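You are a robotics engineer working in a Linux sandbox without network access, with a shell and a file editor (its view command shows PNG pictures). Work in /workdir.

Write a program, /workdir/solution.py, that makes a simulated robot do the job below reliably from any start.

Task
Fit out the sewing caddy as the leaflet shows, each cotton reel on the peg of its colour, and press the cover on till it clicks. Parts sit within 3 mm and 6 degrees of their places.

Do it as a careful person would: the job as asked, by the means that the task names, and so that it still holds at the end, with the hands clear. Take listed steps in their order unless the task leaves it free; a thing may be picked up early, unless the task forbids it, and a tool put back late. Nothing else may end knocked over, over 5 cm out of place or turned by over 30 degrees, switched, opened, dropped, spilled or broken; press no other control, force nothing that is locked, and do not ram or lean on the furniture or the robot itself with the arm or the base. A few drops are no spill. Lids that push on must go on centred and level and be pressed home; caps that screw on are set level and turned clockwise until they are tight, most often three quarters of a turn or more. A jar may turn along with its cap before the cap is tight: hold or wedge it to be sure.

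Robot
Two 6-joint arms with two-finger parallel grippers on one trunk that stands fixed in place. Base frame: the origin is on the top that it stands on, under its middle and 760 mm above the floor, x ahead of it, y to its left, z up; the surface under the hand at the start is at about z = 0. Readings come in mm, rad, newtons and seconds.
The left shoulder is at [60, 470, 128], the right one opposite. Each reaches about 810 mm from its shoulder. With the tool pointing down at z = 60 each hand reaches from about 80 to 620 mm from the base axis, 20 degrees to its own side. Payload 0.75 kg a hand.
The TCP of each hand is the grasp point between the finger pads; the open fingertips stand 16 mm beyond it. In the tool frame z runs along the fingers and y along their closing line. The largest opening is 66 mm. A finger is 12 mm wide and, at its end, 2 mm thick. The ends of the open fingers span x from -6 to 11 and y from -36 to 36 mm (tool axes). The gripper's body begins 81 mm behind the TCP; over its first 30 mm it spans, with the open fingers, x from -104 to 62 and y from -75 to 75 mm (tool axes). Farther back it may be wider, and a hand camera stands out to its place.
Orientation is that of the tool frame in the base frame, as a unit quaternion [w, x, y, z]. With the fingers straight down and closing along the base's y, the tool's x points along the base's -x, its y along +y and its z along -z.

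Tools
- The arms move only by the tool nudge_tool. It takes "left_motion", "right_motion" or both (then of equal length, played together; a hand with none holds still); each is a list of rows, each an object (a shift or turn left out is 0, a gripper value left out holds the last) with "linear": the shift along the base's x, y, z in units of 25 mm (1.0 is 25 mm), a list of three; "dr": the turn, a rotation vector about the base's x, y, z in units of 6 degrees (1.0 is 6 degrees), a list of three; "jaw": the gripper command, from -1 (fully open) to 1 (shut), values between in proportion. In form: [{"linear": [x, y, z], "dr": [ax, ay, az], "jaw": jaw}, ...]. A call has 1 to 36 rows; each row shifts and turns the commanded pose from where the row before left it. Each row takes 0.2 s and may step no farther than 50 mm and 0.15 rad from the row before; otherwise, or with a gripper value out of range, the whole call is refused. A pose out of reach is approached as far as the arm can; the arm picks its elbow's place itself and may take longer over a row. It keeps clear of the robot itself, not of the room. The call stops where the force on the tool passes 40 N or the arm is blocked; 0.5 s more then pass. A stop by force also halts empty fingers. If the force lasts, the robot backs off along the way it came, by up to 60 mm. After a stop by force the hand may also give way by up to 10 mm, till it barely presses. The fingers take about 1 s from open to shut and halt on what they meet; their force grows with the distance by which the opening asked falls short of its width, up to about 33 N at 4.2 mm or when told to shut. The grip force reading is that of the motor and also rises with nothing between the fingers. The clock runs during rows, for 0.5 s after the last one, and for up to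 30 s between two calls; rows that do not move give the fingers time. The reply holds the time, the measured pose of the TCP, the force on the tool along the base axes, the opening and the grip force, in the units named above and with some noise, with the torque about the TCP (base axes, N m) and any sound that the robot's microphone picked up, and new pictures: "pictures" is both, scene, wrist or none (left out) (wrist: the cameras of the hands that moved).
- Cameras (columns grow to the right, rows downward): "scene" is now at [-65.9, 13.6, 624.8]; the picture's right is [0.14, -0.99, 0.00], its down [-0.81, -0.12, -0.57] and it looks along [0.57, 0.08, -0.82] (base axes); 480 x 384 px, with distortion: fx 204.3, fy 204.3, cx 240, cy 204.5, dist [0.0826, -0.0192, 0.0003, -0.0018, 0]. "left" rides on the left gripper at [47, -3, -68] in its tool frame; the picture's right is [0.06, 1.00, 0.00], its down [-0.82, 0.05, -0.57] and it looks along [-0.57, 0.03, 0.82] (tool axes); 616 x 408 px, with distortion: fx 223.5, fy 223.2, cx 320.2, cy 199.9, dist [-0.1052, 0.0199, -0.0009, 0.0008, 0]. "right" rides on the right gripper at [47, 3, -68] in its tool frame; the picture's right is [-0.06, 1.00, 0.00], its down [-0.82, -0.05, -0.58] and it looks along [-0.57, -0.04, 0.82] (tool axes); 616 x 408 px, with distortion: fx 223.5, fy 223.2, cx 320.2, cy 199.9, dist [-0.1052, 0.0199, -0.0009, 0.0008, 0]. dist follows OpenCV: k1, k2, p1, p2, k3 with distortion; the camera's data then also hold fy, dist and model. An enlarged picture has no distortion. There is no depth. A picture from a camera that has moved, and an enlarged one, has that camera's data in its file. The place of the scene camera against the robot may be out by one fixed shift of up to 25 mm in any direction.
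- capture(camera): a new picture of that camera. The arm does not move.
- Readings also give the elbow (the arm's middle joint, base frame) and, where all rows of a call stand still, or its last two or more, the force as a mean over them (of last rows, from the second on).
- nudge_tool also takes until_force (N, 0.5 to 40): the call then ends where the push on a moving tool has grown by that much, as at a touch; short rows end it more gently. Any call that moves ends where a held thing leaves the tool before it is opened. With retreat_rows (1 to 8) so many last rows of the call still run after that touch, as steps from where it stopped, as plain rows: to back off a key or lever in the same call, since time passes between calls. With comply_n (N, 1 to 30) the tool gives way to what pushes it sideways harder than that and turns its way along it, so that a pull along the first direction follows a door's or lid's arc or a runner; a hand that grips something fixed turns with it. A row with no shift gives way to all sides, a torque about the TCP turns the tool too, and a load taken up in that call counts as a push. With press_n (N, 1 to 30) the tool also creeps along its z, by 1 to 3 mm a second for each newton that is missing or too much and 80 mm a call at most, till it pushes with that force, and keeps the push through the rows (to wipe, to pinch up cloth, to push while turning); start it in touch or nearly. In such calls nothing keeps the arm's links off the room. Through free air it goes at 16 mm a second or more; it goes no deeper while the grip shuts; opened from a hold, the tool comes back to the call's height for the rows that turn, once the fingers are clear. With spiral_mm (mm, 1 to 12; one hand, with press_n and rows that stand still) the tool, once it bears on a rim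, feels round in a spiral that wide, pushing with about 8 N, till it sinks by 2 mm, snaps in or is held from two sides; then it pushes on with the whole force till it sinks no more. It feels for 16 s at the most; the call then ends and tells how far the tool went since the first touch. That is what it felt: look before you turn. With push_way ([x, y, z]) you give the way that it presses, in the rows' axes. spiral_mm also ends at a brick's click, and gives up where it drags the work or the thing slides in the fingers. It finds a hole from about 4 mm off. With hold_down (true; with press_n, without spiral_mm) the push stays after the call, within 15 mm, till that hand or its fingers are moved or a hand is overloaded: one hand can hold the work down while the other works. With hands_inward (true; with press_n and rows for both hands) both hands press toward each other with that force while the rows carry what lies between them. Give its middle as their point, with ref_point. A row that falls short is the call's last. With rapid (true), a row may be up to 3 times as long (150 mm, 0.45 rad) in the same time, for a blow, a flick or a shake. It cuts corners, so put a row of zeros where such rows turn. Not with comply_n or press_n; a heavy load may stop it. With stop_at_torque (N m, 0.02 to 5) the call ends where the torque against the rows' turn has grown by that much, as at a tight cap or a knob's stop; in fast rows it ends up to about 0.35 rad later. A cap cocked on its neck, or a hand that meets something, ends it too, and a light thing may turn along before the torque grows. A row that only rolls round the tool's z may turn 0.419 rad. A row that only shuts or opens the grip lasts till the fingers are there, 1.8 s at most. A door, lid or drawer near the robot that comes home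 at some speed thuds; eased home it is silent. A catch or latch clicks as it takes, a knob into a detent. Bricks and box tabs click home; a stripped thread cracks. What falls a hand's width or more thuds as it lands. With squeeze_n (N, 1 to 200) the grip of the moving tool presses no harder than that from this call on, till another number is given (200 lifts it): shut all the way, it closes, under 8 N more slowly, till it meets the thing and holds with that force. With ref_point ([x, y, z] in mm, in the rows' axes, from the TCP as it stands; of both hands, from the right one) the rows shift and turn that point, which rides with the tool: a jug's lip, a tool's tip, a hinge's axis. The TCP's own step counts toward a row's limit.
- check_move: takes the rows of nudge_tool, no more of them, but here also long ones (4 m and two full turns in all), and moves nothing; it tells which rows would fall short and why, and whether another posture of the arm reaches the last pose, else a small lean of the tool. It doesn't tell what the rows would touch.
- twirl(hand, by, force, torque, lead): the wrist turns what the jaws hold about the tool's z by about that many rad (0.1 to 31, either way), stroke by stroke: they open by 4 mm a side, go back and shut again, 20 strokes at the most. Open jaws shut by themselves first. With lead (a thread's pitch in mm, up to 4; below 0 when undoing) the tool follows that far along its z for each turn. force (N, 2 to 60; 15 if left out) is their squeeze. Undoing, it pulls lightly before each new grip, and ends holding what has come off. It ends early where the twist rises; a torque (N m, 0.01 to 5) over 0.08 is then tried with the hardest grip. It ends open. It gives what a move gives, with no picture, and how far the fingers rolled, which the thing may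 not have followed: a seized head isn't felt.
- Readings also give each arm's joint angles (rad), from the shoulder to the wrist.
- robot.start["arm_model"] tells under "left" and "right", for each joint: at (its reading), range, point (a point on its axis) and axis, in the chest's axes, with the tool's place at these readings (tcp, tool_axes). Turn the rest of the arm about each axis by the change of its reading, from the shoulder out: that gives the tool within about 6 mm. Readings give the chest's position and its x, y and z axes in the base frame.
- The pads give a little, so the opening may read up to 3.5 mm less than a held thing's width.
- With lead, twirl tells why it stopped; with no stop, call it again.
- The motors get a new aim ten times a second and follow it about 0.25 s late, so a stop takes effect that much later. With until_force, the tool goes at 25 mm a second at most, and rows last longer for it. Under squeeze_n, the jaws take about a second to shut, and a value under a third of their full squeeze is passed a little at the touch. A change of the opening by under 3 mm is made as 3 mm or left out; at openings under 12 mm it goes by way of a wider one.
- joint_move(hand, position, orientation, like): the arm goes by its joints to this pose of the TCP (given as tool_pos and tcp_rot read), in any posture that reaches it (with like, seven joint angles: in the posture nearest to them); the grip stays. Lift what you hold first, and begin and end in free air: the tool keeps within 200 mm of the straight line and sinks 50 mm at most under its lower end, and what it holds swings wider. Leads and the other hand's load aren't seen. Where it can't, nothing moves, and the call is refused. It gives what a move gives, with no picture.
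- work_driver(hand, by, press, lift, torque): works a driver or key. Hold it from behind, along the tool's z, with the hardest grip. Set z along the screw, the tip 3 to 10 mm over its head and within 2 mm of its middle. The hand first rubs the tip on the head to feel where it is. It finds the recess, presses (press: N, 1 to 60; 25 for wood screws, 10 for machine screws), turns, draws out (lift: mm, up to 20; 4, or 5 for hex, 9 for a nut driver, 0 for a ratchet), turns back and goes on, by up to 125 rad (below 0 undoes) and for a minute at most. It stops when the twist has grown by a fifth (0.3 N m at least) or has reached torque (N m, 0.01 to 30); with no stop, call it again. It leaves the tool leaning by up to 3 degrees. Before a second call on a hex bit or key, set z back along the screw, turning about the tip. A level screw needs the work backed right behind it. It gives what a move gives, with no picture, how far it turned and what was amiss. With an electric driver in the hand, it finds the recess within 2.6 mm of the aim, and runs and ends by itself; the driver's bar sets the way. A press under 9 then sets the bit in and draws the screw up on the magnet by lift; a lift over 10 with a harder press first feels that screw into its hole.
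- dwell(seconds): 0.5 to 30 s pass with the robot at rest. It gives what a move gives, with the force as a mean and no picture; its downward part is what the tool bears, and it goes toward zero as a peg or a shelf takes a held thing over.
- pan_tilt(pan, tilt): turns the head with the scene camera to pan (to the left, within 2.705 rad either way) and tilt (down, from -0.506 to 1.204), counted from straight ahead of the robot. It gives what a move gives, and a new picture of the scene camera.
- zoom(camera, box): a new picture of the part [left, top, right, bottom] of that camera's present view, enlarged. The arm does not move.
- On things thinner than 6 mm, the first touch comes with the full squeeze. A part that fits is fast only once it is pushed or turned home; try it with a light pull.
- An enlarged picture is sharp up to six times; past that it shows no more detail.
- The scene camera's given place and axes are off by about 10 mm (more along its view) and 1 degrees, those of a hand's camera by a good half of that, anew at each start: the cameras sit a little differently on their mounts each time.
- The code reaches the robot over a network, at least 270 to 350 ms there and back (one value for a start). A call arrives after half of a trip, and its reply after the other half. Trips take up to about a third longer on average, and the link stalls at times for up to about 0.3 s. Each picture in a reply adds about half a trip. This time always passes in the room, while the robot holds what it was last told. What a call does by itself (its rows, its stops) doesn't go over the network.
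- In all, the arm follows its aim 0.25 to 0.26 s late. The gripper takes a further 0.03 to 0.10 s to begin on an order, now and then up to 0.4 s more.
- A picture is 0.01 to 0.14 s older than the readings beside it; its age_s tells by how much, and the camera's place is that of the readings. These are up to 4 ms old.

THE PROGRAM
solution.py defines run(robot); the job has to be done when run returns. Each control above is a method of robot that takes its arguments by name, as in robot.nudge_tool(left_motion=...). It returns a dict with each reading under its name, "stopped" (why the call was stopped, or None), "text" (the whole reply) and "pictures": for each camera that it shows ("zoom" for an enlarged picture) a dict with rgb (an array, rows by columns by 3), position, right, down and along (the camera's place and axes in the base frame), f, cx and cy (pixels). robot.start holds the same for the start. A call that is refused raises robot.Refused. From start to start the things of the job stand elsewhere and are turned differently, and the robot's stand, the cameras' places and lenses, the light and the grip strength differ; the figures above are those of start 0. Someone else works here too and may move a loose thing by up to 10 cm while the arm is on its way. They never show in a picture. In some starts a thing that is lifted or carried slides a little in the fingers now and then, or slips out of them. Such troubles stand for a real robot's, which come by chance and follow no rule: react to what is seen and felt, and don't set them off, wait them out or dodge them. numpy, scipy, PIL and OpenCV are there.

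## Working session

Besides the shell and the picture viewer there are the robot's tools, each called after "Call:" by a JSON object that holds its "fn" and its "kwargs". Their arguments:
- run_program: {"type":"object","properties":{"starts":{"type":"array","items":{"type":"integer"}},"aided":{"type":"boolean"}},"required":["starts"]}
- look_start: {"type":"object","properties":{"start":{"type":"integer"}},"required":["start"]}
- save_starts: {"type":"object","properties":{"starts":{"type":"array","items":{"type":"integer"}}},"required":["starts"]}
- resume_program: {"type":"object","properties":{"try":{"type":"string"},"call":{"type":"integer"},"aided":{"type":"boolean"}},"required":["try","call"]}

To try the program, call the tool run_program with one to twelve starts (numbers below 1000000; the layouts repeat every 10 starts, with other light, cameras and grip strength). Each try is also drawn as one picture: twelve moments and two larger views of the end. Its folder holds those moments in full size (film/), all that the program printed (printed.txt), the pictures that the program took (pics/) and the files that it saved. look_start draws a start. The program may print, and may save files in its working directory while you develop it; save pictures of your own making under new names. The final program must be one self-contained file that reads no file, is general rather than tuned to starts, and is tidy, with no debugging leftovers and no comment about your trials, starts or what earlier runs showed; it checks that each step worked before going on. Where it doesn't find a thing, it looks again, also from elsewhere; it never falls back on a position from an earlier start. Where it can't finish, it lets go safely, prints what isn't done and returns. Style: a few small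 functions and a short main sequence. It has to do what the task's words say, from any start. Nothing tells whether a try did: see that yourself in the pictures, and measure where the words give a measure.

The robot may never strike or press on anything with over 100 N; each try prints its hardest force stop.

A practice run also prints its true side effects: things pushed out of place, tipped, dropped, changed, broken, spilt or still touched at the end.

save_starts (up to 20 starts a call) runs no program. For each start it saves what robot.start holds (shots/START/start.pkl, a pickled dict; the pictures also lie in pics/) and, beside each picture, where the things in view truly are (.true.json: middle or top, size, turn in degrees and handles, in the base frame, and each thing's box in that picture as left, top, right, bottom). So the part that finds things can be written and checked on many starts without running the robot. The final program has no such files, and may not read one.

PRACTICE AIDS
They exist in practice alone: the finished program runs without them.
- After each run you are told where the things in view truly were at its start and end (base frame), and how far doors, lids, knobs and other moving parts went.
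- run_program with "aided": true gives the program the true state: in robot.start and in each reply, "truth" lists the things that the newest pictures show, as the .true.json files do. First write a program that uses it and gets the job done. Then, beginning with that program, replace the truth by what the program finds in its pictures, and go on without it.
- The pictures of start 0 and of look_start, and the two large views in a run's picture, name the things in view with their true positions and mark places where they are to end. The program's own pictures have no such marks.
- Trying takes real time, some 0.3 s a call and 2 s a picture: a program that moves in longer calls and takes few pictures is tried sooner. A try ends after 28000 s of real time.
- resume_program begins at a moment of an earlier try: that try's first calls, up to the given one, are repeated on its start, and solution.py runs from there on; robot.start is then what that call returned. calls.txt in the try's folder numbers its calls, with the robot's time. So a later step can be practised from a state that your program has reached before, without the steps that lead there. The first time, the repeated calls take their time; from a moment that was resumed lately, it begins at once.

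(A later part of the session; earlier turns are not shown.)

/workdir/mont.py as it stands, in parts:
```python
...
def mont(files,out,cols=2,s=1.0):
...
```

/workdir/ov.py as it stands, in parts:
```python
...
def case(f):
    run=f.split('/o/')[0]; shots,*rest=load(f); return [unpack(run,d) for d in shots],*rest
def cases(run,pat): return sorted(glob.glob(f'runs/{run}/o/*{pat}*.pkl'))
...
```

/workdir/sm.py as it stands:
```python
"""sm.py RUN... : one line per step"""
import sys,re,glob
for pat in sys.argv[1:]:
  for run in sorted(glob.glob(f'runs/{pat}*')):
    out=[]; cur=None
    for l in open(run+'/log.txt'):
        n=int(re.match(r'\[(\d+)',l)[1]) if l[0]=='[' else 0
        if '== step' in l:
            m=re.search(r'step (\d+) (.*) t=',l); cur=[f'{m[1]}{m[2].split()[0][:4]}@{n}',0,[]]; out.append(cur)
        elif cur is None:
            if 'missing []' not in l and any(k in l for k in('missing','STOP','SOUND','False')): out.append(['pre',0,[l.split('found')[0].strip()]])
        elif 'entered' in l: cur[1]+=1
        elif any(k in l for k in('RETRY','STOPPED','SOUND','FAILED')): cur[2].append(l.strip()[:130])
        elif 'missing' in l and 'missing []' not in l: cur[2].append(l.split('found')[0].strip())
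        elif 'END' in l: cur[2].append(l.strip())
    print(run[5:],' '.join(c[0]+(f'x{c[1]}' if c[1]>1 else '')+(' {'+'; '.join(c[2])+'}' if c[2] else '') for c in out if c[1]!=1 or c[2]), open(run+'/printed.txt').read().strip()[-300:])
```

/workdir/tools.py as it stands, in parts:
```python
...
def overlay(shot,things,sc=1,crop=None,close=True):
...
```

Call:
{"fn": "run_program", "kwargs": {"starts": [100,101,102,103,104,105,106,107,108,109,110,111]}}

```text
start 100: the program ran to its end; ended at 992 s after 610 calls; force stops 0; side effects: none; picture: runs/045_start100/film.png
truly, at the start (base frame, mm): reel rack middle [458.0, 15.0, 35.0], turned -90.0 degrees; red cotton reel middle [442.0, 192.0, 29.0], turned -90.0 degrees; orange cotton reel middle [507.0, 223.0, 29.0], turned 43.0 degrees; yellow cotton reel middle [375.0, 192.0, 29.0], turned -90.0 degrees; green cotton reel middle [481.0, 375.0, 12.0], turned -177.0 degrees; blue cotton reel middle [103.0, 253.0, 20.0], turned 7.0 degrees; purple cotton reel middle [442.0, 252.0, 29.0], turned -90.0 degrees; long divider middle [510.0, 15.0, 27.0], turned -90.0 degrees; short divider middle [540.0, 90.0, 27.0], turned -90.0 degrees; short divider middle [540.0, -60.0, 27.0], turned -90.0 degrees; needle wheel middle [391.0, 382.0, 9.0], turned -170.0 degrees; tape measure middle [245.0, 192.0, 18.0], turned -90.0 degrees; pin cushion middle [366.0, 247.0, 25.0], turned 162.0 degrees; brass thimble middle [245.0, 252.0, 20.0], turned -90.0 degrees; white bobbin middle [235.0, 411.0, 6.0], turned -21.0 degrees; white bobbin middle [306.0, 228.0, 15.0], turned 15.0 degrees
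truly, at the end (base frame, mm): reel rack middle [371.0, 16.0, 31.0], turned -90.0 degrees; red cotton reel middle [376.0, 115.0, 41.0], turned -135.0 degrees; orange cotton reel middle [376.0, 76.0, 41.0], turned 26.0 degrees; yellow cotton reel middle [375.0, 36.0, 41.0], turned -106.0 degrees; green cotton reel middle [375.0, -5.0, 41.0], turned 177.0 degrees; blue cotton reel middle [375.0, -45.0, 41.0], turned 6.0 degrees; purple cotton reel middle [375.0, -84.0, 41.0], turned -90.0 degrees; long divider middle [342.0, 15.0, 31.0], turned -90.0 degrees; short divider middle [281.0, 57.0, 31.0], turned 0.0 degrees; short divider middle [281.0, -27.0, 31.0], turned 180.0 degrees; needle wheel middle [262.0, 99.0, 28.0], turned 130.0 degrees; tape measure middle [262.0, -70.0, 28.0], turned -16.0 degrees; pin cushion middle [262.0, 14.0, 35.0], turned 72.0 degrees; brass thimble middle [314.0, 99.0, 30.0], turned -105.0 degrees; white bobbin middle [313.0, -70.0, 25.0], turned -139.0 degrees; white bobbin middle [314.0, -70.0, 48.0], turned 14.0 degrees

start 101: the program ran to its end; ended at 998 s after 622 calls; force stops 0; side effects: none; picture: runs/045_start101/film.png
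truly, at the start (base frame, mm): reel rack middle [408.0, 15.0, 35.0], turned -90.0 degrees; red cotton reel middle [392.0, 192.0, 29.0], turned -90.0 degrees; orange cotton reel middle [482.0, 212.0, 29.0], turned 153.0 degrees; yellow cotton reel middle [325.0, 192.0, 29.0], turned -90.0 degrees; green cotton reel middle [401.0, 330.0, 29.0], turned -116.0 degrees; blue cotton reel middle [325.0, 410.0, 20.0], turned 87.0 degrees; purple cotton reel middle [388.0, 267.0, 29.0], turned 32.0 degrees; long divider middle [460.0, 15.0, 27.0], turned -90.0 degrees; short divider middle [490.0, 90.0, 27.0], turned -90.0 degrees; short divider middle [490.0, -60.0, 27.0], turned -90.0 degrees; needle wheel middle [216.0, 337.0, 18.0], turned -78.0 degrees; tape measure middle [195.0, 192.0, 18.0], turned -90.0 degrees; pin cushion middle [325.0, 252.0, 25.0], turned -90.0 degrees; brass thimble middle [197.0, 266.0, 20.0], turned 128.0 degrees; white bobbin middle [110.0, 221.0, 6.0], turned -19.0 degrees; white bobbin middle [238.0, 242.0, 15.0], turned 40.0 degrees
truly, at the end (base frame, mm): reel rack middle [321.0, 16.0, 31.0], turned -90.0 degrees; red cotton reel middle [325.0, 116.0, 41.0], turned -134.0 degrees; orange cotton reel middle [325.0, 76.0, 41.0], turned 123.0 degrees; yellow cotton reel middle [325.0, 36.0, 41.0], turned -75.0 degrees; green cotton reel middle [325.0, -4.0, 41.0], turned -116.0 degrees; blue cotton reel middle [325.0, -44.0, 41.0], turned 71.0 degrees; purple cotton reel middle [325.0, -83.0, 41.0], turned 17.0 degrees; long divider middle [292.0, 16.0, 31.0], turned -90.0 degrees; short divider middle [231.0, 58.0, 31.0], turned 0.0 degrees; short divider middle [232.0, -26.0, 31.0], turned -180.0 degrees; needle wheel middle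 [212.0, 100.0, 28.0], turned -139.0 degrees; tape measure middle [212.0, -70.0, 28.0], turned -15.0 degrees; pin cushion middle [212.0, 15.0, 35.0], turned 180.0 degrees; brass thimble middle [264.0, 100.0, 30.0], turned 123.0 degrees; white bobbin middle [264.0, -70.0, 37.0], turned -65.0 degrees; white bobbin middle [264.0, -70.0, 48.0], turned 39.0 degrees

start 102: the program ran to its end; ended at 1220 s after 769 calls; force stops 1, the hardest at 40 N; side effects: none; picture: runs/045_start102/film.png
truly, at the start (base frame, mm): reel rack middle [408.0, 65.0, 35.0], turned -90.0 degrees; red cotton reel middle [392.0, 242.0, 29.0], turned -90.0 degrees; orange cotton reel middle [491.0, 266.0, 29.0], turned 14.0 degrees; yellow cotton reel middle [325.0, 242.0, 29.0], turned -90.0 degrees; green cotton reel middle [416.0, 419.0, 12.0], turned -176.0 degrees; blue cotton reel middle [348.0, 365.0, 29.0], turned 33.0 degrees; purple cotton reel middle [377.0, 319.0, 29.0], turned 66.0 degrees; long divider middle [460.0, 65.0, 27.0], turned -90.0 degrees; short divider middle [490.0, 140.0, 27.0], turned -90.0 degrees; short divider middle [490.0, -10.0, 27.0], turned -90.0 degrees; needle wheel middle [58.0, 222.0, 9.0], turned 55.0 degrees; tape measure middle [195.0, 242.0, 18.0], turned -90.0 degrees; pin cushion middle [325.0, 302.0, 25.0], turned -90.0 degrees; brass thimble middle [195.0, 302.0, 20.0], turned -90.0 degrees; white bobbin middle [206.0, 455.0, 6.0], turned -126.0 degrees; white bobbin middle [256.0, 293.0, 15.0], turned -80.0 degrees
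truly, at the end (base frame, mm): reel rack middle [321.0, 66.0, 31.0], turned -90.0 degrees; red cotton reel middle [325.0, 165.0, 41.0], turned -136.0 degrees; orange cotton reel middle [326.0, 125.0, 41.0], turned -14.0 degrees; yellow cotton reel middle [326.0, 85.0, 41.0], turned -74.0 degrees; green cotton reel middle [326.0, 45.0, 41.0], turned 45.0 degrees; blue cotton reel middle [326.0, 5.0, 41.0], turned -13.0 degrees; purple cotton reel middle [326.0, -35.0, 41.0], turned 51.0 degrees; long divider middle [292.0, 65.0, 31.0], turned -90.0 degrees; short divider middle [232.0, 108.0, 31.0], turned 0.0 degrees; short divider middle [232.0, 22.0, 31.0], turned -180.0 degrees; needle wheel middle [212.0, 149.0, 28.0], turned 84.0 degrees; tape measure middle [212.0, -21.0, 28.0], turned -89.0 degrees; pin cushion middle [212.0, 64.0, 35.0], turned -180.0 degrees; brass thimble middle [264.0, 149.0, 30.0], turned -98.0 degrees; white bobbin middle [264.0, -20.0, 48.0], turned -90.0 degrees; white bobbin middle [264.0, -20.0, 37.0], turned -174.0 degrees

start 103: the program ran to its end; ended at 1079 s after 680 calls; force stops 0; side effects: none; picture: runs/045_start103/film.png
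truly, at the start (base frame, mm): reel rack middle [408.0, 15.0, 35.0], turned -90.0 degrees; red cotton reel middle [392.0, 192.0, 29.0], turned -90.0 degrees; orange cotton reel middle [539.0, 234.0, 12.0], turned 97.0 degrees; yellow cotton reel middle [325.0, 192.0, 29.0], turned -90.0 degrees; green cotton reel middle [421.0, 318.0, 29.0], turned 86.0 degrees; blue cotton reel middle [193.0, 421.0, 20.0], turned 156.0 degrees; purple cotton reel middle [392.0, 252.0, 29.0], turned -90.0 degrees; long divider middle [460.0, 15.0, 27.0], turned -90.0 degrees; short divider middle [490.0, 90.0, 27.0], turned -90.0 degrees; short divider middle [490.0, -60.0, 27.0], turned -90.0 degrees; needle wheel middle [77.0, 181.0, 9.0], turned -176.0 degrees; tape measure middle [195.0, 192.0, 18.0], turned -90.0 degrees; pin cushion middle [325.0, 252.0, 25.0], turned -90.0 degrees; brass thimble middle [226.0, 241.0, 20.0], turned 109.0 degrees; white bobbin middle [333.0, 428.0, 6.0], turned 124.0 degrees; white bobbin middle [152.0, 249.0, 10.0], turned 84.0 degrees
truly, at the end (base frame, mm): reel rack middle [322.0, 15.0, 31.0], turned -90.0 degrees; red cotton reel middle [325.0, 115.0, 41.0], turned -133.0 degrees; orange cotton reel middle [326.0, 75.0, 41.0], turned -6.0 degrees; yellow cotton reel middle [326.0, 35.0, 41.0], turned -120.0 degrees; green cotton reel middle [327.0, -5.0, 41.0], turned 87.0 degrees; blue cotton reel middle [327.0, -45.0, 41.0], turned -98.0 degrees; purple cotton reel middle [327.0, -84.0, 41.0], turned -128.0 degrees; long divider middle [292.0, 14.0, 31.0], turned -90.0 degrees; short divider middle [232.0, -28.0, 31.0], turned 0.0 degrees; short divider middle [232.0, 58.0, 31.0], turned -180.0 degrees; needle wheel middle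 [212.0, 99.0, 28.0], turned 124.0 degrees; tape measure middle [212.0, -71.0, 28.0], turned -92.0 degrees; pin cushion middle [212.0, 14.0, 35.0], turned -180.0 degrees; brass thimble middle [265.0, 99.0, 30.0], turned 109.0 degrees; white bobbin middle [264.0, -71.0, 48.0], turned 123.0 degrees; white bobbin middle [264.0, -70.0, 37.0], turned -171.0 degrees

start 104: the program ran to its end; ended at 1022 s after 630 calls; force stops 0; side effects: none; picture: runs/045_start104/film.png
truly, at the start (base frame, mm): reel rack middle [458.0, 15.0, 35.0], turned -90.0 degrees; red cotton reel middle [442.0, 192.0, 29.0], turned -90.0 degrees; orange cotton reel middle [540.0, 187.0, 29.0], turned 139.0 degrees; yellow cotton reel middle [375.0, 192.0, 29.0], turned -90.0 degrees; green cotton reel middle [482.0, 369.0, 12.0], turned 4.0 degrees; blue cotton reel middle [119.0, 167.0, 20.0], turned -22.0 degrees; purple cotton reel middle [442.0, 252.0, 29.0], turned -90.0 degrees; long divider middle [510.0, 15.0, 27.0], turned -90.0 degrees; short divider middle [540.0, 90.0, 27.0], turned -90.0 degrees; short divider middle [540.0, -60.0, 27.0], turned -90.0 degrees; needle wheel middle [219.0, 442.0, 9.0], turned -12.0 degrees; tape measure middle [217.0, 201.0, 18.0], turned -175.0 degrees; pin cushion middle [375.0, 252.0, 25.0], turned -90.0 degrees; brass thimble middle [310.0, 229.0, 20.0], turned 70.0 degrees; white bobbin middle [245.0, 356.0, 6.0], turned 141.0 degrees; white bobbin middle [304.0, 263.0, 15.0], turned 1.0 degrees
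truly, at the end (base frame, mm): reel rack middle [371.0, 15.0, 31.0], turned -90.0 degrees; red cotton reel middle [375.0, 114.0, 41.0], turned -135.0 degrees; orange cotton reel middle [375.0, 75.0, 41.0], turned 109.0 degrees; yellow cotton reel middle [375.0, 36.0, 41.0], turned -74.0 degrees; green cotton reel middle [375.0, -4.0, 41.0], turned -114.0 degrees; blue cotton reel middle [375.0, -45.0, 41.0], turned -23.0 degrees; purple cotton reel middle [375.0, -85.0, 41.0], turned -90.0 degrees; long divider middle [342.0, 14.0, 31.0], turned -90.0 degrees; short divider middle [281.0, -28.0, 31.0], turned 0.0 degrees; short divider middle [281.0, 56.0, 31.0], turned -180.0 degrees; needle wheel middle [262.0, 98.0, 28.0], turned -85.0 degrees; tape measure middle [262.0, -71.0, 28.0], turned -161.0 degrees; pin cushion middle [262.0, 13.0, 35.0], turned -90.0 degrees; brass thimble middle [313.0, 99.0, 30.0], turned -5.0 degrees; white bobbin middle [313.0, -71.0, 25.0], turned 156.0 degrees; white bobbin middle [313.0, -71.0, 48.0], turned 3.0 degrees

start 105: the program ran to its end; ended at 1152 s after 703 calls; force stops 0; side effects: none; picture: runs/045_start105/film.png
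truly, at the start (base frame, mm): reel rack middle [458.0, 15.0, 35.0], turned -90.0 degrees; red cotton reel middle [442.0, 192.0, 29.0], turned -90.0 degrees; orange cotton reel middle [529.0, 211.0, 29.0], turned 4.0 degrees; yellow cotton reel middle [576.0, 211.0, 20.0], turned 91.0 degrees; green cotton reel middle [415.0, 295.0, 29.0], turned -76.0 degrees; blue cotton reel middle [286.0, 390.0, 20.0], turned -55.0 degrees; purple cotton reel middle [442.0, 252.0, 29.0], turned -90.0 degrees; long divider middle [510.0, 15.0, 27.0], turned -90.0 degrees; short divider middle [540.0, 90.0, 27.0], turned -90.0 degrees; short divider middle [540.0, -60.0, 27.0], turned -90.0 degrees; needle wheel middle [386.0, 396.0, 9.0], turned -160.0 degrees; tape measure middle [245.0, 192.0, 18.0], turned -90.0 degrees; pin cushion middle [332.0, 250.0, 25.0], turned -126.0 degrees; brass thimble middle [226.0, 268.0, 20.0], turned -90.0 degrees; white bobbin middle [211.0, 423.0, 6.0], turned -105.0 degrees; white bobbin middle [196.0, 199.0, 6.0], turned 124.0 degrees
truly, at the end (base frame, mm): reel rack middle [371.0, 15.0, 31.0], turned -90.0 degrees; red cotton reel middle [374.0, 115.0, 41.0], turned -135.0 degrees; orange cotton reel middle [375.0, 75.0, 41.0], turned -60.0 degrees; yellow cotton reel middle [375.0, 35.0, 41.0], turned 16.0 degrees; green cotton reel middle [375.0, -4.0, 41.0], turned -75.0 degrees; blue cotton reel middle [376.0, -44.0, 41.0], turned -56.0 degrees; purple cotton reel middle [376.0, -85.0, 41.0], turned -90.0 degrees; long divider middle [342.0, 15.0, 31.0], turned -90.0 degrees; short divider middle [281.0, -27.0, 31.0], turned 0.0 degrees; short divider middle [281.0, 59.0, 31.0], turned 180.0 degrees; needle wheel middle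 [262.0, 100.0, 28.0], turned 140.0 degrees; tape measure middle [261.0, -70.0, 28.0], turned -16.0 degrees; pin cushion middle [262.0, 15.0, 35.0], turned 145.0 degrees; brass thimble middle [314.0, 100.0, 30.0], turned -102.0 degrees; white bobbin middle [313.0, -69.0, 48.0], turned 88.0 degrees; white bobbin middle [313.0, -70.0, 25.0], turned 93.0 degrees

start 106: the program ran to its end; ended at 1259 s after 788 calls; force stops 0; side effects: none; picture: runs/045_start106/film.png
truly, at the start (base frame, mm): reel rack middle [458.0, 15.0, 35.0], turned -90.0 degrees; red cotton reel middle [442.0, 192.0, 29.0], turned -90.0 degrees; orange cotton reel middle [510.0, 192.0, 29.0], turned -90.0 degrees; yellow cotton reel middle [375.0, 192.0, 29.0], turned -90.0 degrees; green cotton reel middle [473.0, 361.0, 12.0], turned 0.0 degrees; blue cotton reel middle [237.0, 426.0, 20.0], turned 80.0 degrees; purple cotton reel middle [476.0, 263.0, 29.0], turned 82.0 degrees; long divider middle [510.0, 15.0, 27.0], turned -90.0 degrees; short divider middle [540.0, 90.0, 27.0], turned -90.0 degrees; short divider middle [540.0, -60.0, 27.0], turned -90.0 degrees; needle wheel middle [400.0, 420.0, 9.0], turned -55.0 degrees; tape measure middle [245.0, 192.0, 18.0], turned -90.0 degrees; pin cushion middle [375.0, 252.0, 25.0], turned -90.0 degrees; brass thimble middle [245.0, 252.0, 20.0], turned -90.0 degrees; white bobbin middle [81.0, 207.0, 6.0], turned 64.0 degrees; white bobbin middle [304.0, 239.0, 15.0], turned 119.0 degrees
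truly, at the end (base frame, mm): reel rack middle [371.0, 16.0, 31.0], turned -90.0 degrees; red cotton reel middle [375.0, 116.0, 41.0], turned -136.0 degrees; orange cotton reel middle [375.0, 76.0, 41.0], turned -102.0 degrees; yellow cotton reel middle [375.0, 36.0, 41.0], turned -107.0 degrees; green cotton reel middle [375.0, -4.0, 41.0], turned -130.0 degrees; blue cotton reel middle [375.0, -45.0, 41.0], turned 140.0 degrees; purple cotton reel middle [375.0, -85.0, 41.0], turned 67.0 degrees; long divider middle [342.0, 15.0, 31.0], turned -90.0 degrees; short divider middle [281.0, 58.0, 31.0], turned 0.0 degrees; short divider middle [281.0, -27.0, 31.0], turned 180.0 degrees; needle wheel middle [262.0, 100.0, 28.0], turned -114.0 degrees; tape measure middle [261.0, -71.0, 28.0], turned -68.0 degrees; pin cushion middle [260.0, 15.0, 35.0], turned -180.0 degrees; brass thimble middle [314.0, 100.0, 30.0], turned -104.0 degrees; white bobbin middle [313.0, -69.0, 37.0], turned 89.0 degrees; white bobbin middle [313.0, -70.0, 48.0], turned 119.0 degrees

start 107: the program ran to its end; ended at 1624 s after 1044 calls; force stops 0; side effects: none; picture: runs/045_start107/film.png
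truly, at the start (base frame, mm): reel rack middle [458.0, 15.0, 35.0], turned -90.0 degrees; red cotton reel middle [442.0, 192.0, 29.0], turned -90.0 degrees; orange cotton reel middle [508.0, 174.0, 29.0], turned -41.0 degrees; yellow cotton reel middle [375.0, 192.0, 29.0], turned -90.0 degrees; green cotton reel middle [586.0, 302.0, 12.0], turned -90.0 degrees; blue cotton reel middle [406.0, 388.0, 20.0], turned 49.0 degrees; purple cotton reel middle [457.0, 273.0, 29.0], turned 123.0 degrees; long divider middle [510.0, 15.0, 27.0], turned -90.0 degrees; short divider middle [540.0, 90.0, 27.0], turned -90.0 degrees; short divider middle [540.0, -60.0, 27.0], turned -90.0 degrees; needle wheel middle [157.0, 183.0, 9.0], turned 3.0 degrees; tape measure middle [245.0, 192.0, 18.0], turned -90.0 degrees; pin cushion middle [375.0, 252.0, 25.0], turned -90.0 degrees; brass thimble middle [245.0, 252.0, 20.0], turned -90.0 degrees; white bobbin middle [231.0, 347.0, 11.0], turned 52.0 degrees; white bobbin middle [310.0, 252.0, 15.0], turned -90.0 degrees
truly, at the end (base frame, mm): reel rack middle [372.0, 16.0, 31.0], turned -90.0 degrees; red cotton reel middle [376.0, 115.0, 41.0], turned -136.0 degrees; orange cotton reel middle [376.0, 76.0, 41.0], turned -72.0 degrees; yellow cotton reel middle [376.0, 35.0, 41.0], turned -74.0 degrees; green cotton reel middle [376.0, -5.0, 41.0], turned 32.0 degrees; blue cotton reel middle [375.0, -44.0, 41.0], turned -11.0 degrees; purple cotton reel middle [375.0, -84.0, 41.0], turned 123.0 degrees; long divider middle [516.0, 31.0, 21.0], turned -90.0 degrees; short divider middle [282.0, -27.0, 31.0], turned 0.0 degrees; short divider middle [293.0, 59.0, 31.0], turned 178.0 degrees; needle wheel middle [157.0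, 183.0, 9.0], turned 3.0 degrees; tape measure middle [245.0, 192.0, 18.0], turned -90.0 degrees; pin cushion middle [375.0, 252.0, 25.0], turned -90.0 degrees; brass thimble middle [245.0, 252.0, 20.0], turned -90.0 degrees; white bobbin middle [231.0, 347.0, 11.0], turned 53.0 degrees; white bobbin middle [310.0, 252.0, 15.0], turned -90.0 degrees
Stopped: the long divider is not where it was. Not fitted: long divider, needle wheel, pin cushion, tape measure, chalk pencil, needle case, thimble, bobbin, bobbin, bobbin, cover

start 108: the program ran to its end; ended at 1085 s after 686 calls; force stops 0; side effects: none; picture: runs/045_start108/film.png
truly, at the start (base frame, mm): reel rack middle [458.0, 15.0, 35.0], turned -90.0 degrees; red cotton reel middle [442.0, 192.0, 29.0], turned -90.0 degrees; orange cotton reel middle [574.0, 199.0, 20.0], turned 134.0 degrees; yellow cotton reel middle [375.0, 192.0, 29.0], turned -90.0 degrees; green cotton reel middle [460.0, 300.0, 29.0], turned -17.0 degrees; blue cotton reel middle [69.0, 219.0, 20.0], turned 10.0 degrees; purple cotton reel middle [458.0, 241.0, 29.0], turned -38.0 degrees; long divider middle [510.0, 15.0, 27.0], turned -90.0 degrees; short divider middle [540.0, 90.0, 27.0], turned -90.0 degrees; short divider middle [540.0, -60.0, 27.0], turned -90.0 degrees; needle wheel middle [265.0, 328.0, 18.0], turned 3.0 degrees; tape measure middle [245.0, 192.0, 18.0], turned -90.0 degrees; pin cushion middle [380.0, 268.0, 25.0], turned -58.0 degrees; brass thimble middle [195.0, 186.0, 11.0], turned 154.0 degrees; white bobbin middle [408.0, 386.0, 6.0], turned -168.0 degrees; white bobbin middle [260.0, 240.0, 15.0], turned -79.0 degrees
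truly, at the end (base frame, mm): reel rack middle [372.0, 15.0, 31.0], turned -90.0 degrees; red cotton reel middle [376.0, 114.0, 41.0], turned -135.0 degrees; orange cotton reel middle [376.0, 74.0, 41.0], turned 105.0 degrees; yellow cotton reel middle [376.0, 35.0, 41.0], turned -89.0 degrees; green cotton reel middle [377.0, -6.0, 41.0], turned -1.0 degrees; blue cotton reel middle [376.0, -46.0, 41.0], turned -5.0 degrees; purple cotton reel middle [376.0, -86.0, 41.0], turned -95.0 degrees; long divider middle [342.0, 15.0, 31.0], turned -90.0 degrees; short divider middle [281.0, 58.0, 31.0], turned 0.0 degrees; short divider middle [281.0, -28.0, 31.0], turned 180.0 degrees; needle wheel middle [263.0, 100.0, 28.0], turned -58.0 degrees; tape measure middle [262.0, -71.0, 28.0], turned -15.0 degrees; pin cushion middle [262.0, 14.0, 35.0], turned -147.0 degrees; brass thimble middle [314.0, 99.0, 30.0], turned 91.0 degrees; white bobbin middle [313.0, -69.0, 25.0], turned -175.0 degrees; white bobbin middle [314.0, -70.0, 48.0], turned -79.0 degrees

start 109: the program ran to its end; ended at 1031 s after 641 calls; force stops 0; side effects: none; picture: runs/045_start109/film.png
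truly, at the start (base frame, mm): reel rack middle [458.0, 15.0, 35.0], turned -90.0 degrees; red cotton reel middle [442.0, 192.0, 29.0], turned -90.0 degrees; orange cotton reel middle [510.0, 192.0, 29.0], turned -90.0 degrees; yellow cotton reel middle [375.0, 192.0, 29.0], turned -90.0 degrees; green cotton reel middle [487.0, 325.0, 29.0], turned 169.0 degrees; blue cotton reel middle [347.0, 414.0, 20.0], turned -15.0 degrees; purple cotton reel middle [430.0, 239.0, 29.0], turned -174.0 degrees; long divider middle [510.0, 15.0, 27.0], turned -90.0 degrees; short divider middle [540.0, 90.0, 27.0], turned -90.0 degrees; short divider middle [540.0, -60.0, 27.0], turned -90.0 degrees; needle wheel middle [244.0, 345.0, 16.0], turned 32.0 degrees; tape measure middle [194.0, 196.0, 14.0], turned -170.0 degrees; pin cushion middle [375.0, 252.0, 25.0], turned -90.0 degrees; brass thimble middle [245.0, 252.0, 20.0], turned -90.0 degrees; white bobbin middle [311.0, 349.0, 10.0], turned 84.0 degrees; white bobbin middle [296.0, 227.0, 15.0], turned -168.0 degrees
truly, at the end (base frame, mm): reel rack middle [371.0, 16.0, 31.0], turned -90.0 degrees; red cotton reel middle [375.0, 116.0, 41.0], turned -105.0 degrees; orange cotton reel middle [375.0, 76.0, 41.0], turned -91.0 degrees; yellow cotton reel middle [375.0, 36.0, 41.0], turned -107.0 degrees; green cotton reel middle [375.0, -4.0, 41.0], turned 169.0 degrees; blue cotton reel middle [375.0, -44.0, 41.0], turned -14.0 degrees; purple cotton reel middle [374.0, -84.0, 41.0], turned -175.0 degrees; long divider middle [341.0, 17.0, 31.0], turned -90.0 degrees; short divider middle [281.0, 58.0, 31.0], turned 0.0 degrees; short divider middle [281.0, -27.0, 31.0], turned 180.0 degrees; needle wheel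 middle [262.0, 100.0, 28.0], turned -103.0 degrees; tape measure middle [261.0, -70.0, 28.0], turned -141.0 degrees; pin cushion middle [261.0, 16.0, 35.0], turned 180.0 degrees; brass thimble middle [314.0, 100.0, 30.0], turned -91.0 degrees; white bobbin middle [313.0, -69.0, 48.0], turned -36.0 degrees; white bobbin middle [313.0, -70.0, 37.0], turned 159.0 degrees

start 110: the program ran to its end; ended at 1040 s after 632 calls; force stops 0; side effects: none; picture: runs/045_start110/film.png
truly, at the start (base frame, mm): reel rack middle [458.0, 15.0, 35.0], turned -90.0 degrees; red cotton reel middle [442.0, 192.0, 29.0], turned -90.0 degrees; orange cotton reel middle [507.0, 223.0, 29.0], turned 43.0 degrees; yellow cotton reel middle [375.0, 192.0, 29.0], turned -90.0 degrees; green cotton reel middle [481.0, 375.0, 12.0], turned -177.0 degrees; blue cotton reel middle [103.0, 253.0, 20.0], turned 7.0 degrees; purple cotton reel middle [442.0, 252.0, 29.0], turned -90.0 degrees; long divider middle [510.0, 15.0, 27.0], turned -90.0 degrees; short divider middle [540.0, 90.0, 27.0], turned -90.0 degrees; short divider middle [540.0, -60.0, 27.0], turned -90.0 degrees; needle wheel middle [391.0, 382.0, 9.0], turned -170.0 degrees; tape measure middle [245.0, 192.0, 18.0], turned -90.0 degrees; pin cushion middle [366.0, 247.0, 25.0], turned 162.0 degrees; brass thimble middle [245.0, 252.0, 20.0], turned -90.0 degrees; white bobbin middle [235.0, 411.0, 6.0], turned -21.0 degrees; white bobbin middle [306.0, 228.0, 15.0], turned 15.0 degrees
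truly, at the end (base frame, mm): reel rack middle [372.0, 15.0, 31.0], turned -90.0 degrees; red cotton reel middle [376.0, 115.0, 41.0], turned -135.0 degrees; orange cotton reel middle [375.0, 76.0, 41.0], turned 27.0 degrees; yellow cotton reel middle [375.0, 35.0, 41.0], turned -92.0 degrees; green cotton reel middle [375.0, -5.0, 41.0], turned 176.0 degrees; blue cotton reel middle [375.0, -45.0, 41.0], turned 7.0 degrees; purple cotton reel middle [375.0, -85.0, 41.0], turned -91.0 degrees; long divider middle [342.0, 15.0, 31.0], turned -90.0 degrees; short divider middle [282.0, 57.0, 31.0], turned 0.0 degrees; short divider middle [282.0, -27.0, 31.0], turned -180.0 degrees; needle wheel middle [262.0, 99.0, 28.0], turned 130.0 degrees; tape measure middle [262.0, -70.0, 28.0], turned -15.0 degrees; pin cushion middle [262.0, 14.0, 35.0], turned 73.0 degrees; brass thimble middle [315.0, 100.0, 30.0], turned -100.0 degrees; white bobbin middle [313.0, -70.0, 25.0], turned -140.0 degrees; white bobbin middle [314.0, -70.0, 48.0], turned 14.0 degrees

start 111: the program ran to its end; ended at 1042 s after 629 calls; force stops 0; side effects: none; picture: runs/045_start111/film.png
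truly, at the start (base frame, mm): reel rack middle [408.0, 15.0, 35.0], turned -90.0 degrees; red cotton reel middle [392.0, 192.0, 29.0], turned -90.0 degrees; orange cotton reel middle [482.0, 212.0, 29.0], turned 153.0 degrees; yellow cotton reel middle [325.0, 192.0, 29.0], turned -90.0 degrees; green cotton reel middle [401.0, 330.0, 29.0], turned -116.0 degrees; blue cotton reel middle [325.0, 410.0, 20.0], turned 87.0 degrees; purple cotton reel middle [388.0, 267.0, 29.0], turned 32.0 degrees; long divider middle [460.0, 15.0, 27.0], turned -90.0 degrees; short divider middle [490.0, 90.0, 27.0], turned -90.0 degrees; short divider middle [490.0, -60.0, 27.0], turned -90.0 degrees; needle wheel middle [216.0, 337.0, 18.0], turned -78.0 degrees; tape measure middle [195.0, 192.0, 18.0], turned -90.0 degrees; pin cushion middle [325.0, 252.0, 25.0], turned -90.0 degrees; brass thimble middle [197.0, 266.0, 20.0], turned 128.0 degrees; white bobbin middle [110.0, 221.0, 6.0], turned -19.0 degrees; white bobbin middle [238.0, 242.0, 15.0], turned 40.0 degrees
truly, at the end (base frame, mm): reel rack middle [322.0, 14.0, 31.0], turned -90.0 degrees; red cotton reel middle [326.0, 114.0, 41.0], turned -134.0 degrees; orange cotton reel middle [326.0, 74.0, 41.0], turned 137.0 degrees; yellow cotton reel middle [327.0, 34.0, 41.0], turned -75.0 degrees; green cotton reel middle [327.0, -6.0, 41.0], turned -130.0 degrees; blue cotton reel middle [327.0, -46.0, 41.0], turned 88.0 degrees; purple cotton reel middle [327.0, -86.0, 41.0], turned 33.0 degrees; long divider middle [293.0, 14.0, 31.0], turned -90.0 degrees; short divider middle [232.0, 57.0, 31.0], turned 0.0 degrees; short divider middle [232.0, -28.0, 31.0], turned -180.0 degrees; needle wheel middle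 [212.0, 99.0, 28.0], turned -139.0 degrees; tape measure middle [212.0, -71.0, 28.0], turned -90.0 degrees; pin cushion middle [212.0, 13.0, 35.0], turned -180.0 degrees; brass thimble middle [265.0, 99.0, 30.0], turned 122.0 degrees; white bobbin middle [265.0, -71.0, 25.0], turned 34.0 degrees; white bobbin middle [264.0, -71.0, 48.0], turned 32.0 degrees
```

```bash
cd /workdir; python sm.py 045; sed -n '/== step 7/,$p' runs/045_start107/log.txt | cut -c1-200 | head -150
```

```text
045_start100 19cove@574 {[603] SOUND 'snap'; [610] END t=992} 
045_start101 19cove@586 {[615] SOUND 'snap'; [622] END t=997} 
045_start102 17bobb@536 {[548]   settled in 3 [-9.9 -0.7 18.5] yaw 0.2 FAILED; [548] RETRY the hand does not get round the bobbin} 17bobb@597 {[612] STOPPED nudge_tool stopped in row 1 (left hand): the force on the tool passed its limit at 40 N (the readings are from after; [616] RETRY the bobbin lies askew in the fingers} 19cove@732 {[762] SOUND 'snap'; [769] END t=1219} 
045_start103 6purp@219 {[225] RETRY the purple reel is not where it was} 19cove@639 {[673] SOUND 'snap'; [680] END t=1079} 
045_start104 11pin@389 {[413] RETRY the pin cushion does not sit right} 19cove@591 {[623] SOUND 'snap'; [630] END t=1022} 
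045_start105 2oran@123 {[129] RETRY the orange reel is not where it was} 9long@374x2 19cove@667 {[696] SOUND 'snap'; [703] END t=1152} 
045_start106 6purp@243x2 7shor@284x2 12tape@443 {[448] RETRY the tape measure has been moved} 12tape@504 {[513] STOPPED nudge_tool stopped in row 7 (left hand): the held thing left the tool; the commanded pose is now the measured one; [513] RETRY the tape measure is not in the fingers; [513] RETRY the tape measure is not in the fingers} 19cove@752 {[781] SOUND 'snap'; [788] END t=1259} 
045_start107 7shor@264x3 9long@350x16 {[515] RETRY the long divider does not go in} 9long@564x16 {[725] RETRY the long divider does not go in} 9long@774 {[780] RETRY the long divider is not where it was} 9long@824 {[833] RETRY the long divider could not be gripped} 9long@877 {[887] RETRY the long divider could not be gripped} 9long@931 {[940] RETRY the long divider could not be gripped} 9long@984 {[990] RETRY the long divider is not where it was} 9long@1034 {[1040] RETRY the long divider is not where it was; [1044] END t=1624} Stopped: the long divider is not where it was. Not fitted: long divider, needle wheel, pin cushion, tape measure, chalk pencil, needle case, thimble, bobbin, bobbin, bobbin, cover
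045_start108 6purp@222 {[235] RETRY the purple reel is not where it was} 19cove@644 {[679] SOUND 'snap'; [686] END t=1084} 
045_start109 19cove@604 {[634] SOUND 'snap'; [641] END t=1031} 
045_start110 19cove@593 {[625] SOUND 'snap'; [632] END t=1040} 
045_start111 19cove@592 {[622] SOUND 'snap'; [629] END t=1042} 
[264] == step 7 short divider t=465
[264]   plan r1.6 90/30>-0/30 at [229.5 -75.1  26.5] tilt 6
[267]   refine short divider [-1.3  7.5  2.2 -0.5 -1.3 -0.6] share 0.68 n 93 at [227.9 -67.5  28.9] axis [-1.4  0.5] agree 1.00 sight<approach
[268]   plan r1.0 89/34>-0/35 at [227.9 -67.5  28.9] tilt 7
[270]   refine short divider [-1.   0.4  1.6 -0.2  4.5  0.2] share 0.57 n 61 at [226.9 -67.1  30.5] axis [-2.9  0.8] agree 0.96 confirm<pick
[271]   settled in 0 [-0.  -0.2  1. ] yaw -0.0 
[272]   grip 0.0 -> 2.3 F23 moved [ 0.9 -0.7  0.6]
[277]   refine short divider [-0.1  0.9  2.3  0.9  8.9  0.8] share 0.44 n 75 at [-33.9  43.2 106.4] axis [ 9.1 -1.2] agree 0.00 in_hand<look_at_seat
[277]   refine short divider [-7.4  1.2  4.   0.8 21.8 -0.3] share 0.57 n 97 at [-41.1  43.5 108.1] axis [21.5 -1.2] agree 0.00 in_hand<look_at_seat
[279]   calib False [0. 0. 0. 0. 0. 0.]
[281]   refine short divider [  1.    2.1  -2.7   0.3 -12.1  -1.3] share 0.75 n 56 at [-29.6  44.7  53.6] axis [-12.   -0.1] agree 0.00 in_hand<look_at_seat
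[284]   settled in 3 [ 0.3 -0.6 -1.6] yaw 0.1 
[285]   entered [ 2.5 -1.7 14.9] F [1.6 6.7 0.7]
[287]   lowered in 3 left 8.2
[290]   refine short divider [ 1.7 -0.1  0.8 -0.5 -3.3  0.4] share 0.73 n 60 at [-28.2  42.9  38. ] axis [-3.7  0.4] agree 0.47 in_hand<look_at_seat
[295]   refine short divider [-1.7 -0.   1.6  0.4  2.6 -0.4] share 0.79 n 73 at [-32.3  42.9  56.5] axis [ 2.5 -0.3] agree 0.88 in_hand<look_at_seat
[297]   settled in 2 [-0.2 -0.4  0.4] yaw 0.1 
[298]   entered [ 1.2 -1.1 14.6] F [ 0.6 -2.8 -0.2]
[300]   lowered in 3 left 5.1
[303]   refine short divider [-0.1 -0.1  0.3  0.2 -2.2 -0. ] share 0.76 n 56 at [-30.3  42.7  35.3] axis [-2.9 -0.3] agree 0.47 in_hand<look_at_seat
[308]   refine short divider [-3.1 -0.2  2.9  0.   2.2 -0.5] share 0.87 n 65 at [-33.3  42.1  59.6] axis [2.  0.1] agree 0.85 in_hand<look_at_seat
[310]   settled in 2 [-0.2 -0.   0.6] yaw -0.1 
[311]   entered [ 2.3 -0.6 13.1] F [ 0.   0.4 -0.1]
[313]   lowered in 3 left 4.2
[316]   refine short divider [-1.8 -0.  -0.9 -0.3  4.6  0.2] share 0.81 n 60 at [-31.6  42.5  33.4] axis [ 3.9 -0.3] agree 0.43 in_hand<look_at_seat
[317]   grip 8.0 -> 8.4 F0 moved [-0.2  1.1 -0.5]
[319]   refine short divider [ 0.3  0.6  0.8 -0.3 -0.1 -0.2] share 0.77 n 30 at [-29.7  43.1  31.3] axis [-0.1  0.3] agree 0.90 confirm<fit_part
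[319] == step 8 short divider t=554
[319]   plan l0.7 -90/30>-0/30 at [229.2  75.1  26.6] tilt 6
[322]   refine short divider [-1.5 -0.  -0.8 -0.  -0.2  0.1] share 0.64 n 88 at [227.6  75.1  26. ] axis [-0.4  0.1] agree 1.00 sight<approach
[323]   plan l0.3 -90/25>-0/25 at [227.6  75.1  26. ] tilt 6
[325]   refine short divider [ 0.2  0.5  0.2 -0.   0.8 -0. ] share 0.58 n 63 at [227.9  75.5  26.1] axis [-5.6  0. ] agree 1.00 confirm<pick
[327]   settled in 1 [-0.1 -0.5  1.3] yaw 0.0 
[328]   grip 0.0 -> 2.1 F23 moved [ 0.2 -0.2  0.1]
[333]   refine short divider [-1.8 -0.3  0.1  0.1 -1.8 -0.1] share 0.83 n 149 at [-33.3 -43.  101.3] axis [-1.3 -0.2] agree 0.86 in_hand<look_at_seat
[337]   refine short divider [ 0.6  0.1 -1.5 -0.1  1.9  0.2] share 0.87 n 156 at [-30.2 -43.5  58.9] axis [1.7 0.1] agree 0.78 in_hand<look_at_seat
[340]   settled in 3 [ 0.4 -0.7  0.2] yaw -0.3 
[341]   entered [ 2.4  0.9 14.3] F [ 1.5 -2.   1.1]
[344]   lowered in 4 left -0.1
[347]   refine short divider [ 0.4  0.2 -0.3  0.4  0.1  0.1] share 0.96 n 107 at [-30.  -42.2  30. ] axis [-0.1 -0.1] agree 0.00 in_hand<look_at_seat
[348]   grip 8.0 -> 8.0 F0 moved [-0.3  0.1 -0.1]
[350]   refine short divider [-0.5  0.3 -0.2 -0.1  0.3  0. ] share 0.86 n 54 at [-30.5 -42.2  30.3] axis [0.3 0.1] agree 0.87 confirm<fit_part
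[350] == step 9 long divider t=609
[350]   plan l2.7 -90/30>-90/30 at [198.9   0.1  26.9] tilt 0
[352]   refine long divider [-1.2  3.6  2.2  0.4 -0.1  0.1] share 0.94 n 99 at [197.7   3.6  29.1] axis [-0.4 -0.4] agree 1.00 sight<approach
[353]   plan l2.2 -90/30>-90/30 at [197.7   3.6  29.1] tilt 1
[355]   refine long divider [ 0.1 -0.  -0.3  0.1 -0.1  0. ] share 0.65 n 103 at [197.8   3.6  28.8] axis [-0.5 -0.5] agree 1.00 confirm<pick
[356]   settled in 0 [-0.5 -0.4  1.4] yaw -0.1 
[357]   grip 0.0 -> 2.1 F24 moved [ 0.4 -0.9  0.4]
[362]   refine long divider [-0.1 -1.9 -4.4 -0.3  0.1 -0.1] share 0.83 n 334 at [28.6 -2.3 98.1] axis [-0.1  0.4] agree 0.98 in_hand<look_at_seat
[366]   refine long divider [ 0.1  0.1 -0.   0.1  0.1  0.1] share 0.81 n 329 at [30.6  0.4 59.8] axis [-0.3 -0. ] agree 0.98 in_hand<look_at_seat
[367]   settled in 1 [-0.2 -0.5  1.1] yaw -0.2 
[368]   entered [ 0.1 -0.8 20.3] F [-2.5  2.9  1.6]
[368]   lowered in 1 left 20.3
[373]   refine long divider [ 0.   0.5  0.   1.9 -0.   0.1] share 0.80 n 320 at [31.1 -0.4 57.8] axis [-0.  -1.9] agree 0.99 in_hand<look_at_seat
[374]   settled in 1 [0.3 0.4 0.6] yaw 0.0 
[375]   entered [ 0.1 -0.2 19.7] F [-1.6  1.3  3. ]
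[375]   lowered in 1 left 19.7
[380]   refine long divider [-0.1  0.1 -0.   0.6  0.2 -0.1] share 0.78 n 305 at [30.7 -1.6 57.1] axis [-0.  -0.6] agree 0.99 in_hand<look_at_seat
[385]   settled in 5 [0.4 0.3 0.6] yaw 0.0 
[386]   entered [ 0.1 -0.5 19.5] F [-0.8  1.4  3.7]
[386]   lowered in 1 left 19.5
[391]   refine long divider [ 0.   0.2 -0.1  1.6  0.1  0. ] share 0.76 n 299 at [29.5 -1.  56.9] axis [-0.2 -1.4] agree 0.98 in_hand<look_at_seat
[393]   settled in 2 [ 0.1 -0.6  0.2] yaw 0.1 
[394]   entered [-0.8 -1.3 19.1] F [ 0.3 -0.8  2.3]
[395]   lowered in 2 left 17.4
[398]   refine long divider [-0.2  1.6  0.4  6.  -0.   0.3] share 0.72 n 268 at [30.5 -1.3 48.7] axis [-0.6 -5. ] agree 0.97 in_hand<look_at_seat
[403]   refine long divider [ 0.1 -0.1 -0.2 -0.  -0.4 -0.2] share 0.74 n 279 at [30.3 -0.8 56.5] axis [-0.5 -0.2] agree 0.99 in_hand<look_at_seat
[406]   settled in 3 [-0.6  0.4  0.7] yaw -0.1 
[407]   entered [-1.2  0.2 20.5] F [-1.2  1.1  4.9]
[407]   lowered in 1 left 20.5
[412]   refine long divider [ 0.   0.1 -0.2  0.8  0.1  0. ] share 0.74 n 281 at [30.3  0.5 56.6] axis [ 0.  -0.6] agree 0.99 in_hand<look_at_seat
[413]   settled in 1 [0.1 0.3 1.6] yaw -0.2 
[414]   entered [-0.2  0.5 20. ] F [ 1.1 -2.   5. ]
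[414]   lowered in 1 left 20.0
[419]   refine long divider [0.  0.1 0.  0.8 0.1 0. ] share 0.76 n 284 at [28.   0.6 56.5] axis [ 0.1 -0.8] agree 0.99 in_hand<look_at_seat
[422]   settled in 3 [0.4 0.1 0.8] yaw 0.0 
[423]   entered [-0.4  0.3 20.1] F [-0.3  1.1  3.3]
[423]   lowered in 1 left 20.1
[428]   refine long divider [ 0.   0.2  0.1  0.5 -0.   0. ] share 0.77 n 286 at [29.8  0.7 58.1] axis [-0.1 -0.5] agree 0.99 in_hand<look_at_seat
[431]   settled in 3 [ 0.5 -0.5  0.6] yaw 0.2 
[432]   entered [ 0.1 -1.  19.4] F [-0.1  0.2  3.8]
[433]   lowered in 2 left 16.6
[436]   refine long divider [ 0.1  1.6 -0.8  7.7  0.4  0.3] share 0.74 n 287 at [30.2 -1.3 46.8] axis [ 0.1 -6.9] agree 0.96 in_hand<look_at_seat
[441]   refine long divider [ 0.  -0.   0.4  0.2 -0.5  0. ] share 0.76 n 296 at [28.9  0.9 55.9] axis [-0.8 -0.4] agree 0.99 in_hand<look_at_seat
[442]   settled in 1 [ 0.3 -0.2  1.5] yaw -0.2 
[443]   entered [-0.1 -1.3 19.5] F [-1.6  1.2  3.8]
[443]   lowered in 1 left 19.5
[448]   refine long divider [ 0.   0.6 -0.5  2.4  0.4 -0.2] share 0.76 n 307 at [31.2 -0.3 57.3] axis [ 0.1 -2.4] agree 0.99 in_hand<look_at_seat
[449]   settled in 1 [0.1 0.2 1.4] yaw -0.0 
[450]   entered [-0.8  1.1 18.9] F [-1.5  1.9  4.3]
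[451]   lowered in 2 left 17.3
[454]   refine long divider [-0.2  1.8 -0.   6.  -0.7  0.3] share 0.68 n 259 at [28.6 -0.7 48.3] axis [-1.1 -5. ] agree 0.97 in_hand<look_at_seat
[459]   refine long divider [ 0.2 -0.3 -0.   0.6  0.4 -0.1] share 0.76 n 312 at [31.7 -0.7 58.9] axis [-0.  -0.4] agree 0.99 in_hand<look_at_seat
[464]   settled in 5 [-0.7 -0.3  1. ] yaw 0.2 
[465]   entered [-0.7 -1.4 19.1] F [-1.6  0.4  3.1]
[466]   lowered in 2 left 19.1
[471]   refine long divider [-0.4  1.2  0.5  4.8 -0.5 -0. ] share 0.64 n 295 at [30.3  1.8 57.8] axis [-0.7 -4.8] agree 1.00 in_hand<look_at_seat
[475]   settled in 4 [-0.6  0.3 -0.3] yaw 0.0 
[476]   entered [-0.1 -1.2 21.9] F [-1.5  1.   7. ]
[476]   lowered in 1 left 21.9
[481]   refine long divider [ 0.4  0.2 -0.8  0.3  0.6 -0.1] share 0.71 n 330 at [33.1  1.4 55.4] axis [ 0.5 -0.4] agree 0.99 in_hand<look_at_seat
[485]   settled in 4 [-0.7 -0.1  0.7] yaw -0.3 
[486]   entered [-0.6 -0.7 21.6] F [-0.9  1.6  4.3]
[486]   lowered in 1 left 21.6
[491]   refine long divider [0.1 0.1 0.  0.  0.3 0. ] share 0.70 n 331 at [30.7  0.6 58.9] axis [-0.1  0.3] agree 0.99 in_hand<look_at_seat
[494]   settled in 3 [ 0.4 -0.5  0.3] yaw 0.2 
[495]   entered [ 0.7 -1.1 21.5] F [-2.5  2.3  5.4]
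[495]   lowered in 1 left 21.5
[500]   refine long divider [-0.  -0.1 -0.  -0.  -0.   0. ] share 0.69 n 326 at [32.   0.7 57. ] axis [-0.4 -0.1] agree 0.99 in_hand<look_at_seat
[504]   settled in 4 [-0.2  0.3 -0.4] yaw 0.1 
[505]   entered [ 0.3  0.2 21. ] F [-3.3  3.7  5.3]
[505]   lowered in 1 left 21.0
[510]   refine long divider [-0.1 -0.   0.1 -0.  -0.2  0. ] share 0.68 n 317 at [31.5  0.7 59.2] axis [-0.8  0.3] agree 0.99 in_hand<look_at_seat
[513]   settled in 3 [-0.3  0.1  0.3] yaw -0.2 
[514]   entered [-0.1 -0.5 21.9] F [-3.4  4.   5.7]
[514]   lowered in 1 left 21.9
[515] RETRY the long divider does not go in
[519]   grip 8.0 -> 8.0 F0 moved [-23.5 -29.1  -3. ]
[527]   refine long divider [ 2.2 -0.2  0.  -1.3 -7.7 -0.6] share 0.49 n 96 at [32.8 -0.2 30.5] axis [-7.6  1.4] agree 0.50 confirm<inspect
[530]   refine long divider [  2.8  -0.7   2.2   0.2 -12.   -0.3] share 0.44 n 110 at [33.4 -0.7 32.7] axis [-11.9  -0.1] agree 0.73 confirm<inspect
[533]   refine long divider [-2.5  1.8 -2.1  1.2 -1.4  0.2] share 0.51 n 94 at [28.1  1.8 28.4] axis [-1.4 -1.2] agree 0.24 confirm<inspect
[564]   survey missing [] found [('cover', 69, -257, 50, 0), ('long divider', 208, 11, 28, 0), ('chalk pencil', 224, 215, 38, 0), ('tape measure', -66, 177, 16, 0), ('needle wheel', -154, 167, 8, 0), 
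[564] == step 9 long divider t=892
[564]   plan l2.8 -90/30>-90/30 at [207.6  11.3  27.7] tilt 0
[566]   refine long divider [-0.2 -0.8  0.4  0.8  1.1 -1.3] share 0.57 n 105 at [207.5  10.5  28. ] axis [ 1.3 -0.8] agree 0.98 sight<approach
[567]   plan l4.9 -91/34>-90/35 at [207.5  10.5  28. ] tilt 2
[569]   refine long divider [-0.3  0.4  0.1  0.1  2.1 -0.2] share 0.45 n 77 at [207.2  10.9  28.1] axis [ 3.4 -1. ] agree 0.99 confirm<pick
[570]   settled in 0 [-0.3  0.1 -0.9] yaw 0.0 
[571]   grip 0.0 -> 2.1 F23 moved [ 0.7 -0.7  0.3]
[576]   refine long divider [-0.2  1.6 -1.6 -0.8  0.  -0.1] share 0.78 n 307 at [ 31.2   1.3 100.7] axis [-0.1  0.9] agree 0.98 in_hand<look_at_seat
[580]   refine long divider [ 0.1 -0.2 -0.1  0.2  0.1  0.2] share 0.79 n 307 at [32.6  1.7 58.2] axis [-0.2 -0.4] agree 0.99 in_hand<look_at_seat
[581]   settled in 1 [0.1 0.5 1.1] yaw -0.3 
[582]   entered [-0.  -0.4 19.1] F [-0.4  0.3  3.7]
[583]   lowered in 2 left 17.1
[586]   refine long divider [-0.   1.8  0.5  6.7  0.4  0.2] share 0.76 n 287 at [30.2 -1.2 48.3] axis [ 0.  -5.7] agree 0.96 in_hand<look_at_seat
[591]   refine long divider [ 0.1 -0.2 -0.4  0.2 -0.4 -0.1] share 0.74 n 275 at [30.7 -0.8 56.9] axis [-0.6 -0.1] agree 0.99 in_hand<look_at_seat
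[594]   settled in 3 [-0.3  0.2  1.1] yaw -0.2 
[595]   entered [-0.1 -0.6 19.5] F [-1.4 -0.1  2.5]
[596]   lowered in 2 left 18.0
[599]   refine long divider [-0.   1.2 -0.2  5.4  0.5  0.2] share 0.73 n 278 at [30.4 -1.4 48.7] axis [-0.  -4.6] agree 0.97 in_hand<look_at_seat
[604]   refine long divider [ 0.1  0.  -0.2  0.  -0.5 -0.2] share 0.77 n 291 at [32.1 -0.6 57.1] axis [-0.8  0. ] agree 0.99 in_hand<look_at_seat
[606]   settled in 2 [ 0.7 -0.2  1.3] yaw 0.2 
[607]   entered [ 0.  -0.1 19.8] F [-0.2  0.3  3.8]
[607]   lowered in 1 left 19.8
[612]   refine long divider [ 0.   0.1  0.1  1.1 -0.1  0. ] share 0.76 n 289 at [27.2  0.6 57. ] axis [ 0.1 -1.3] agree 0.99 in_hand<look_at_seat
[614]   settled in 2 [-0.  -0.7  1.3] yaw -0.0 
[615]   entered [-0.2 -1.3 19.6] F [ 1.6 -0.6  5.1]
[615]   lowered in 1 left 19.6
[620]   refine long divider [-0.   0.6  0.2  2.2 -0.1  0. ] share 0.77 n 300 at [30.6  1.5 57.1] axis [-0.3 -2.2] agree 0.99 in_hand<look_at_seat
```

```bash
cd /workdir && export OMP_NUM_THREADS=1 OPENBLAS_NUM_THREADS=1; cat > t72.py <<'E'
from ov import *
ims=[]
for t in sys.argv[2:]:
    f=cases(sys.argv[1],t)[-1]; shots,kind,T,cov,R=case(f)
    for s in shots[-2:]:
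        im=overlay(s,[(kind.shape,R)]); cv2.putText(im,os.path.basename(f)[:4],(5,18),0,.55,(0,255,255),1); ims.append(im)
mont(ims,'v/a.png',3,.85)
E
python t72.py 045_start107 0267 0270 0277 0281 0316 0319
```

```text
(no output)
```

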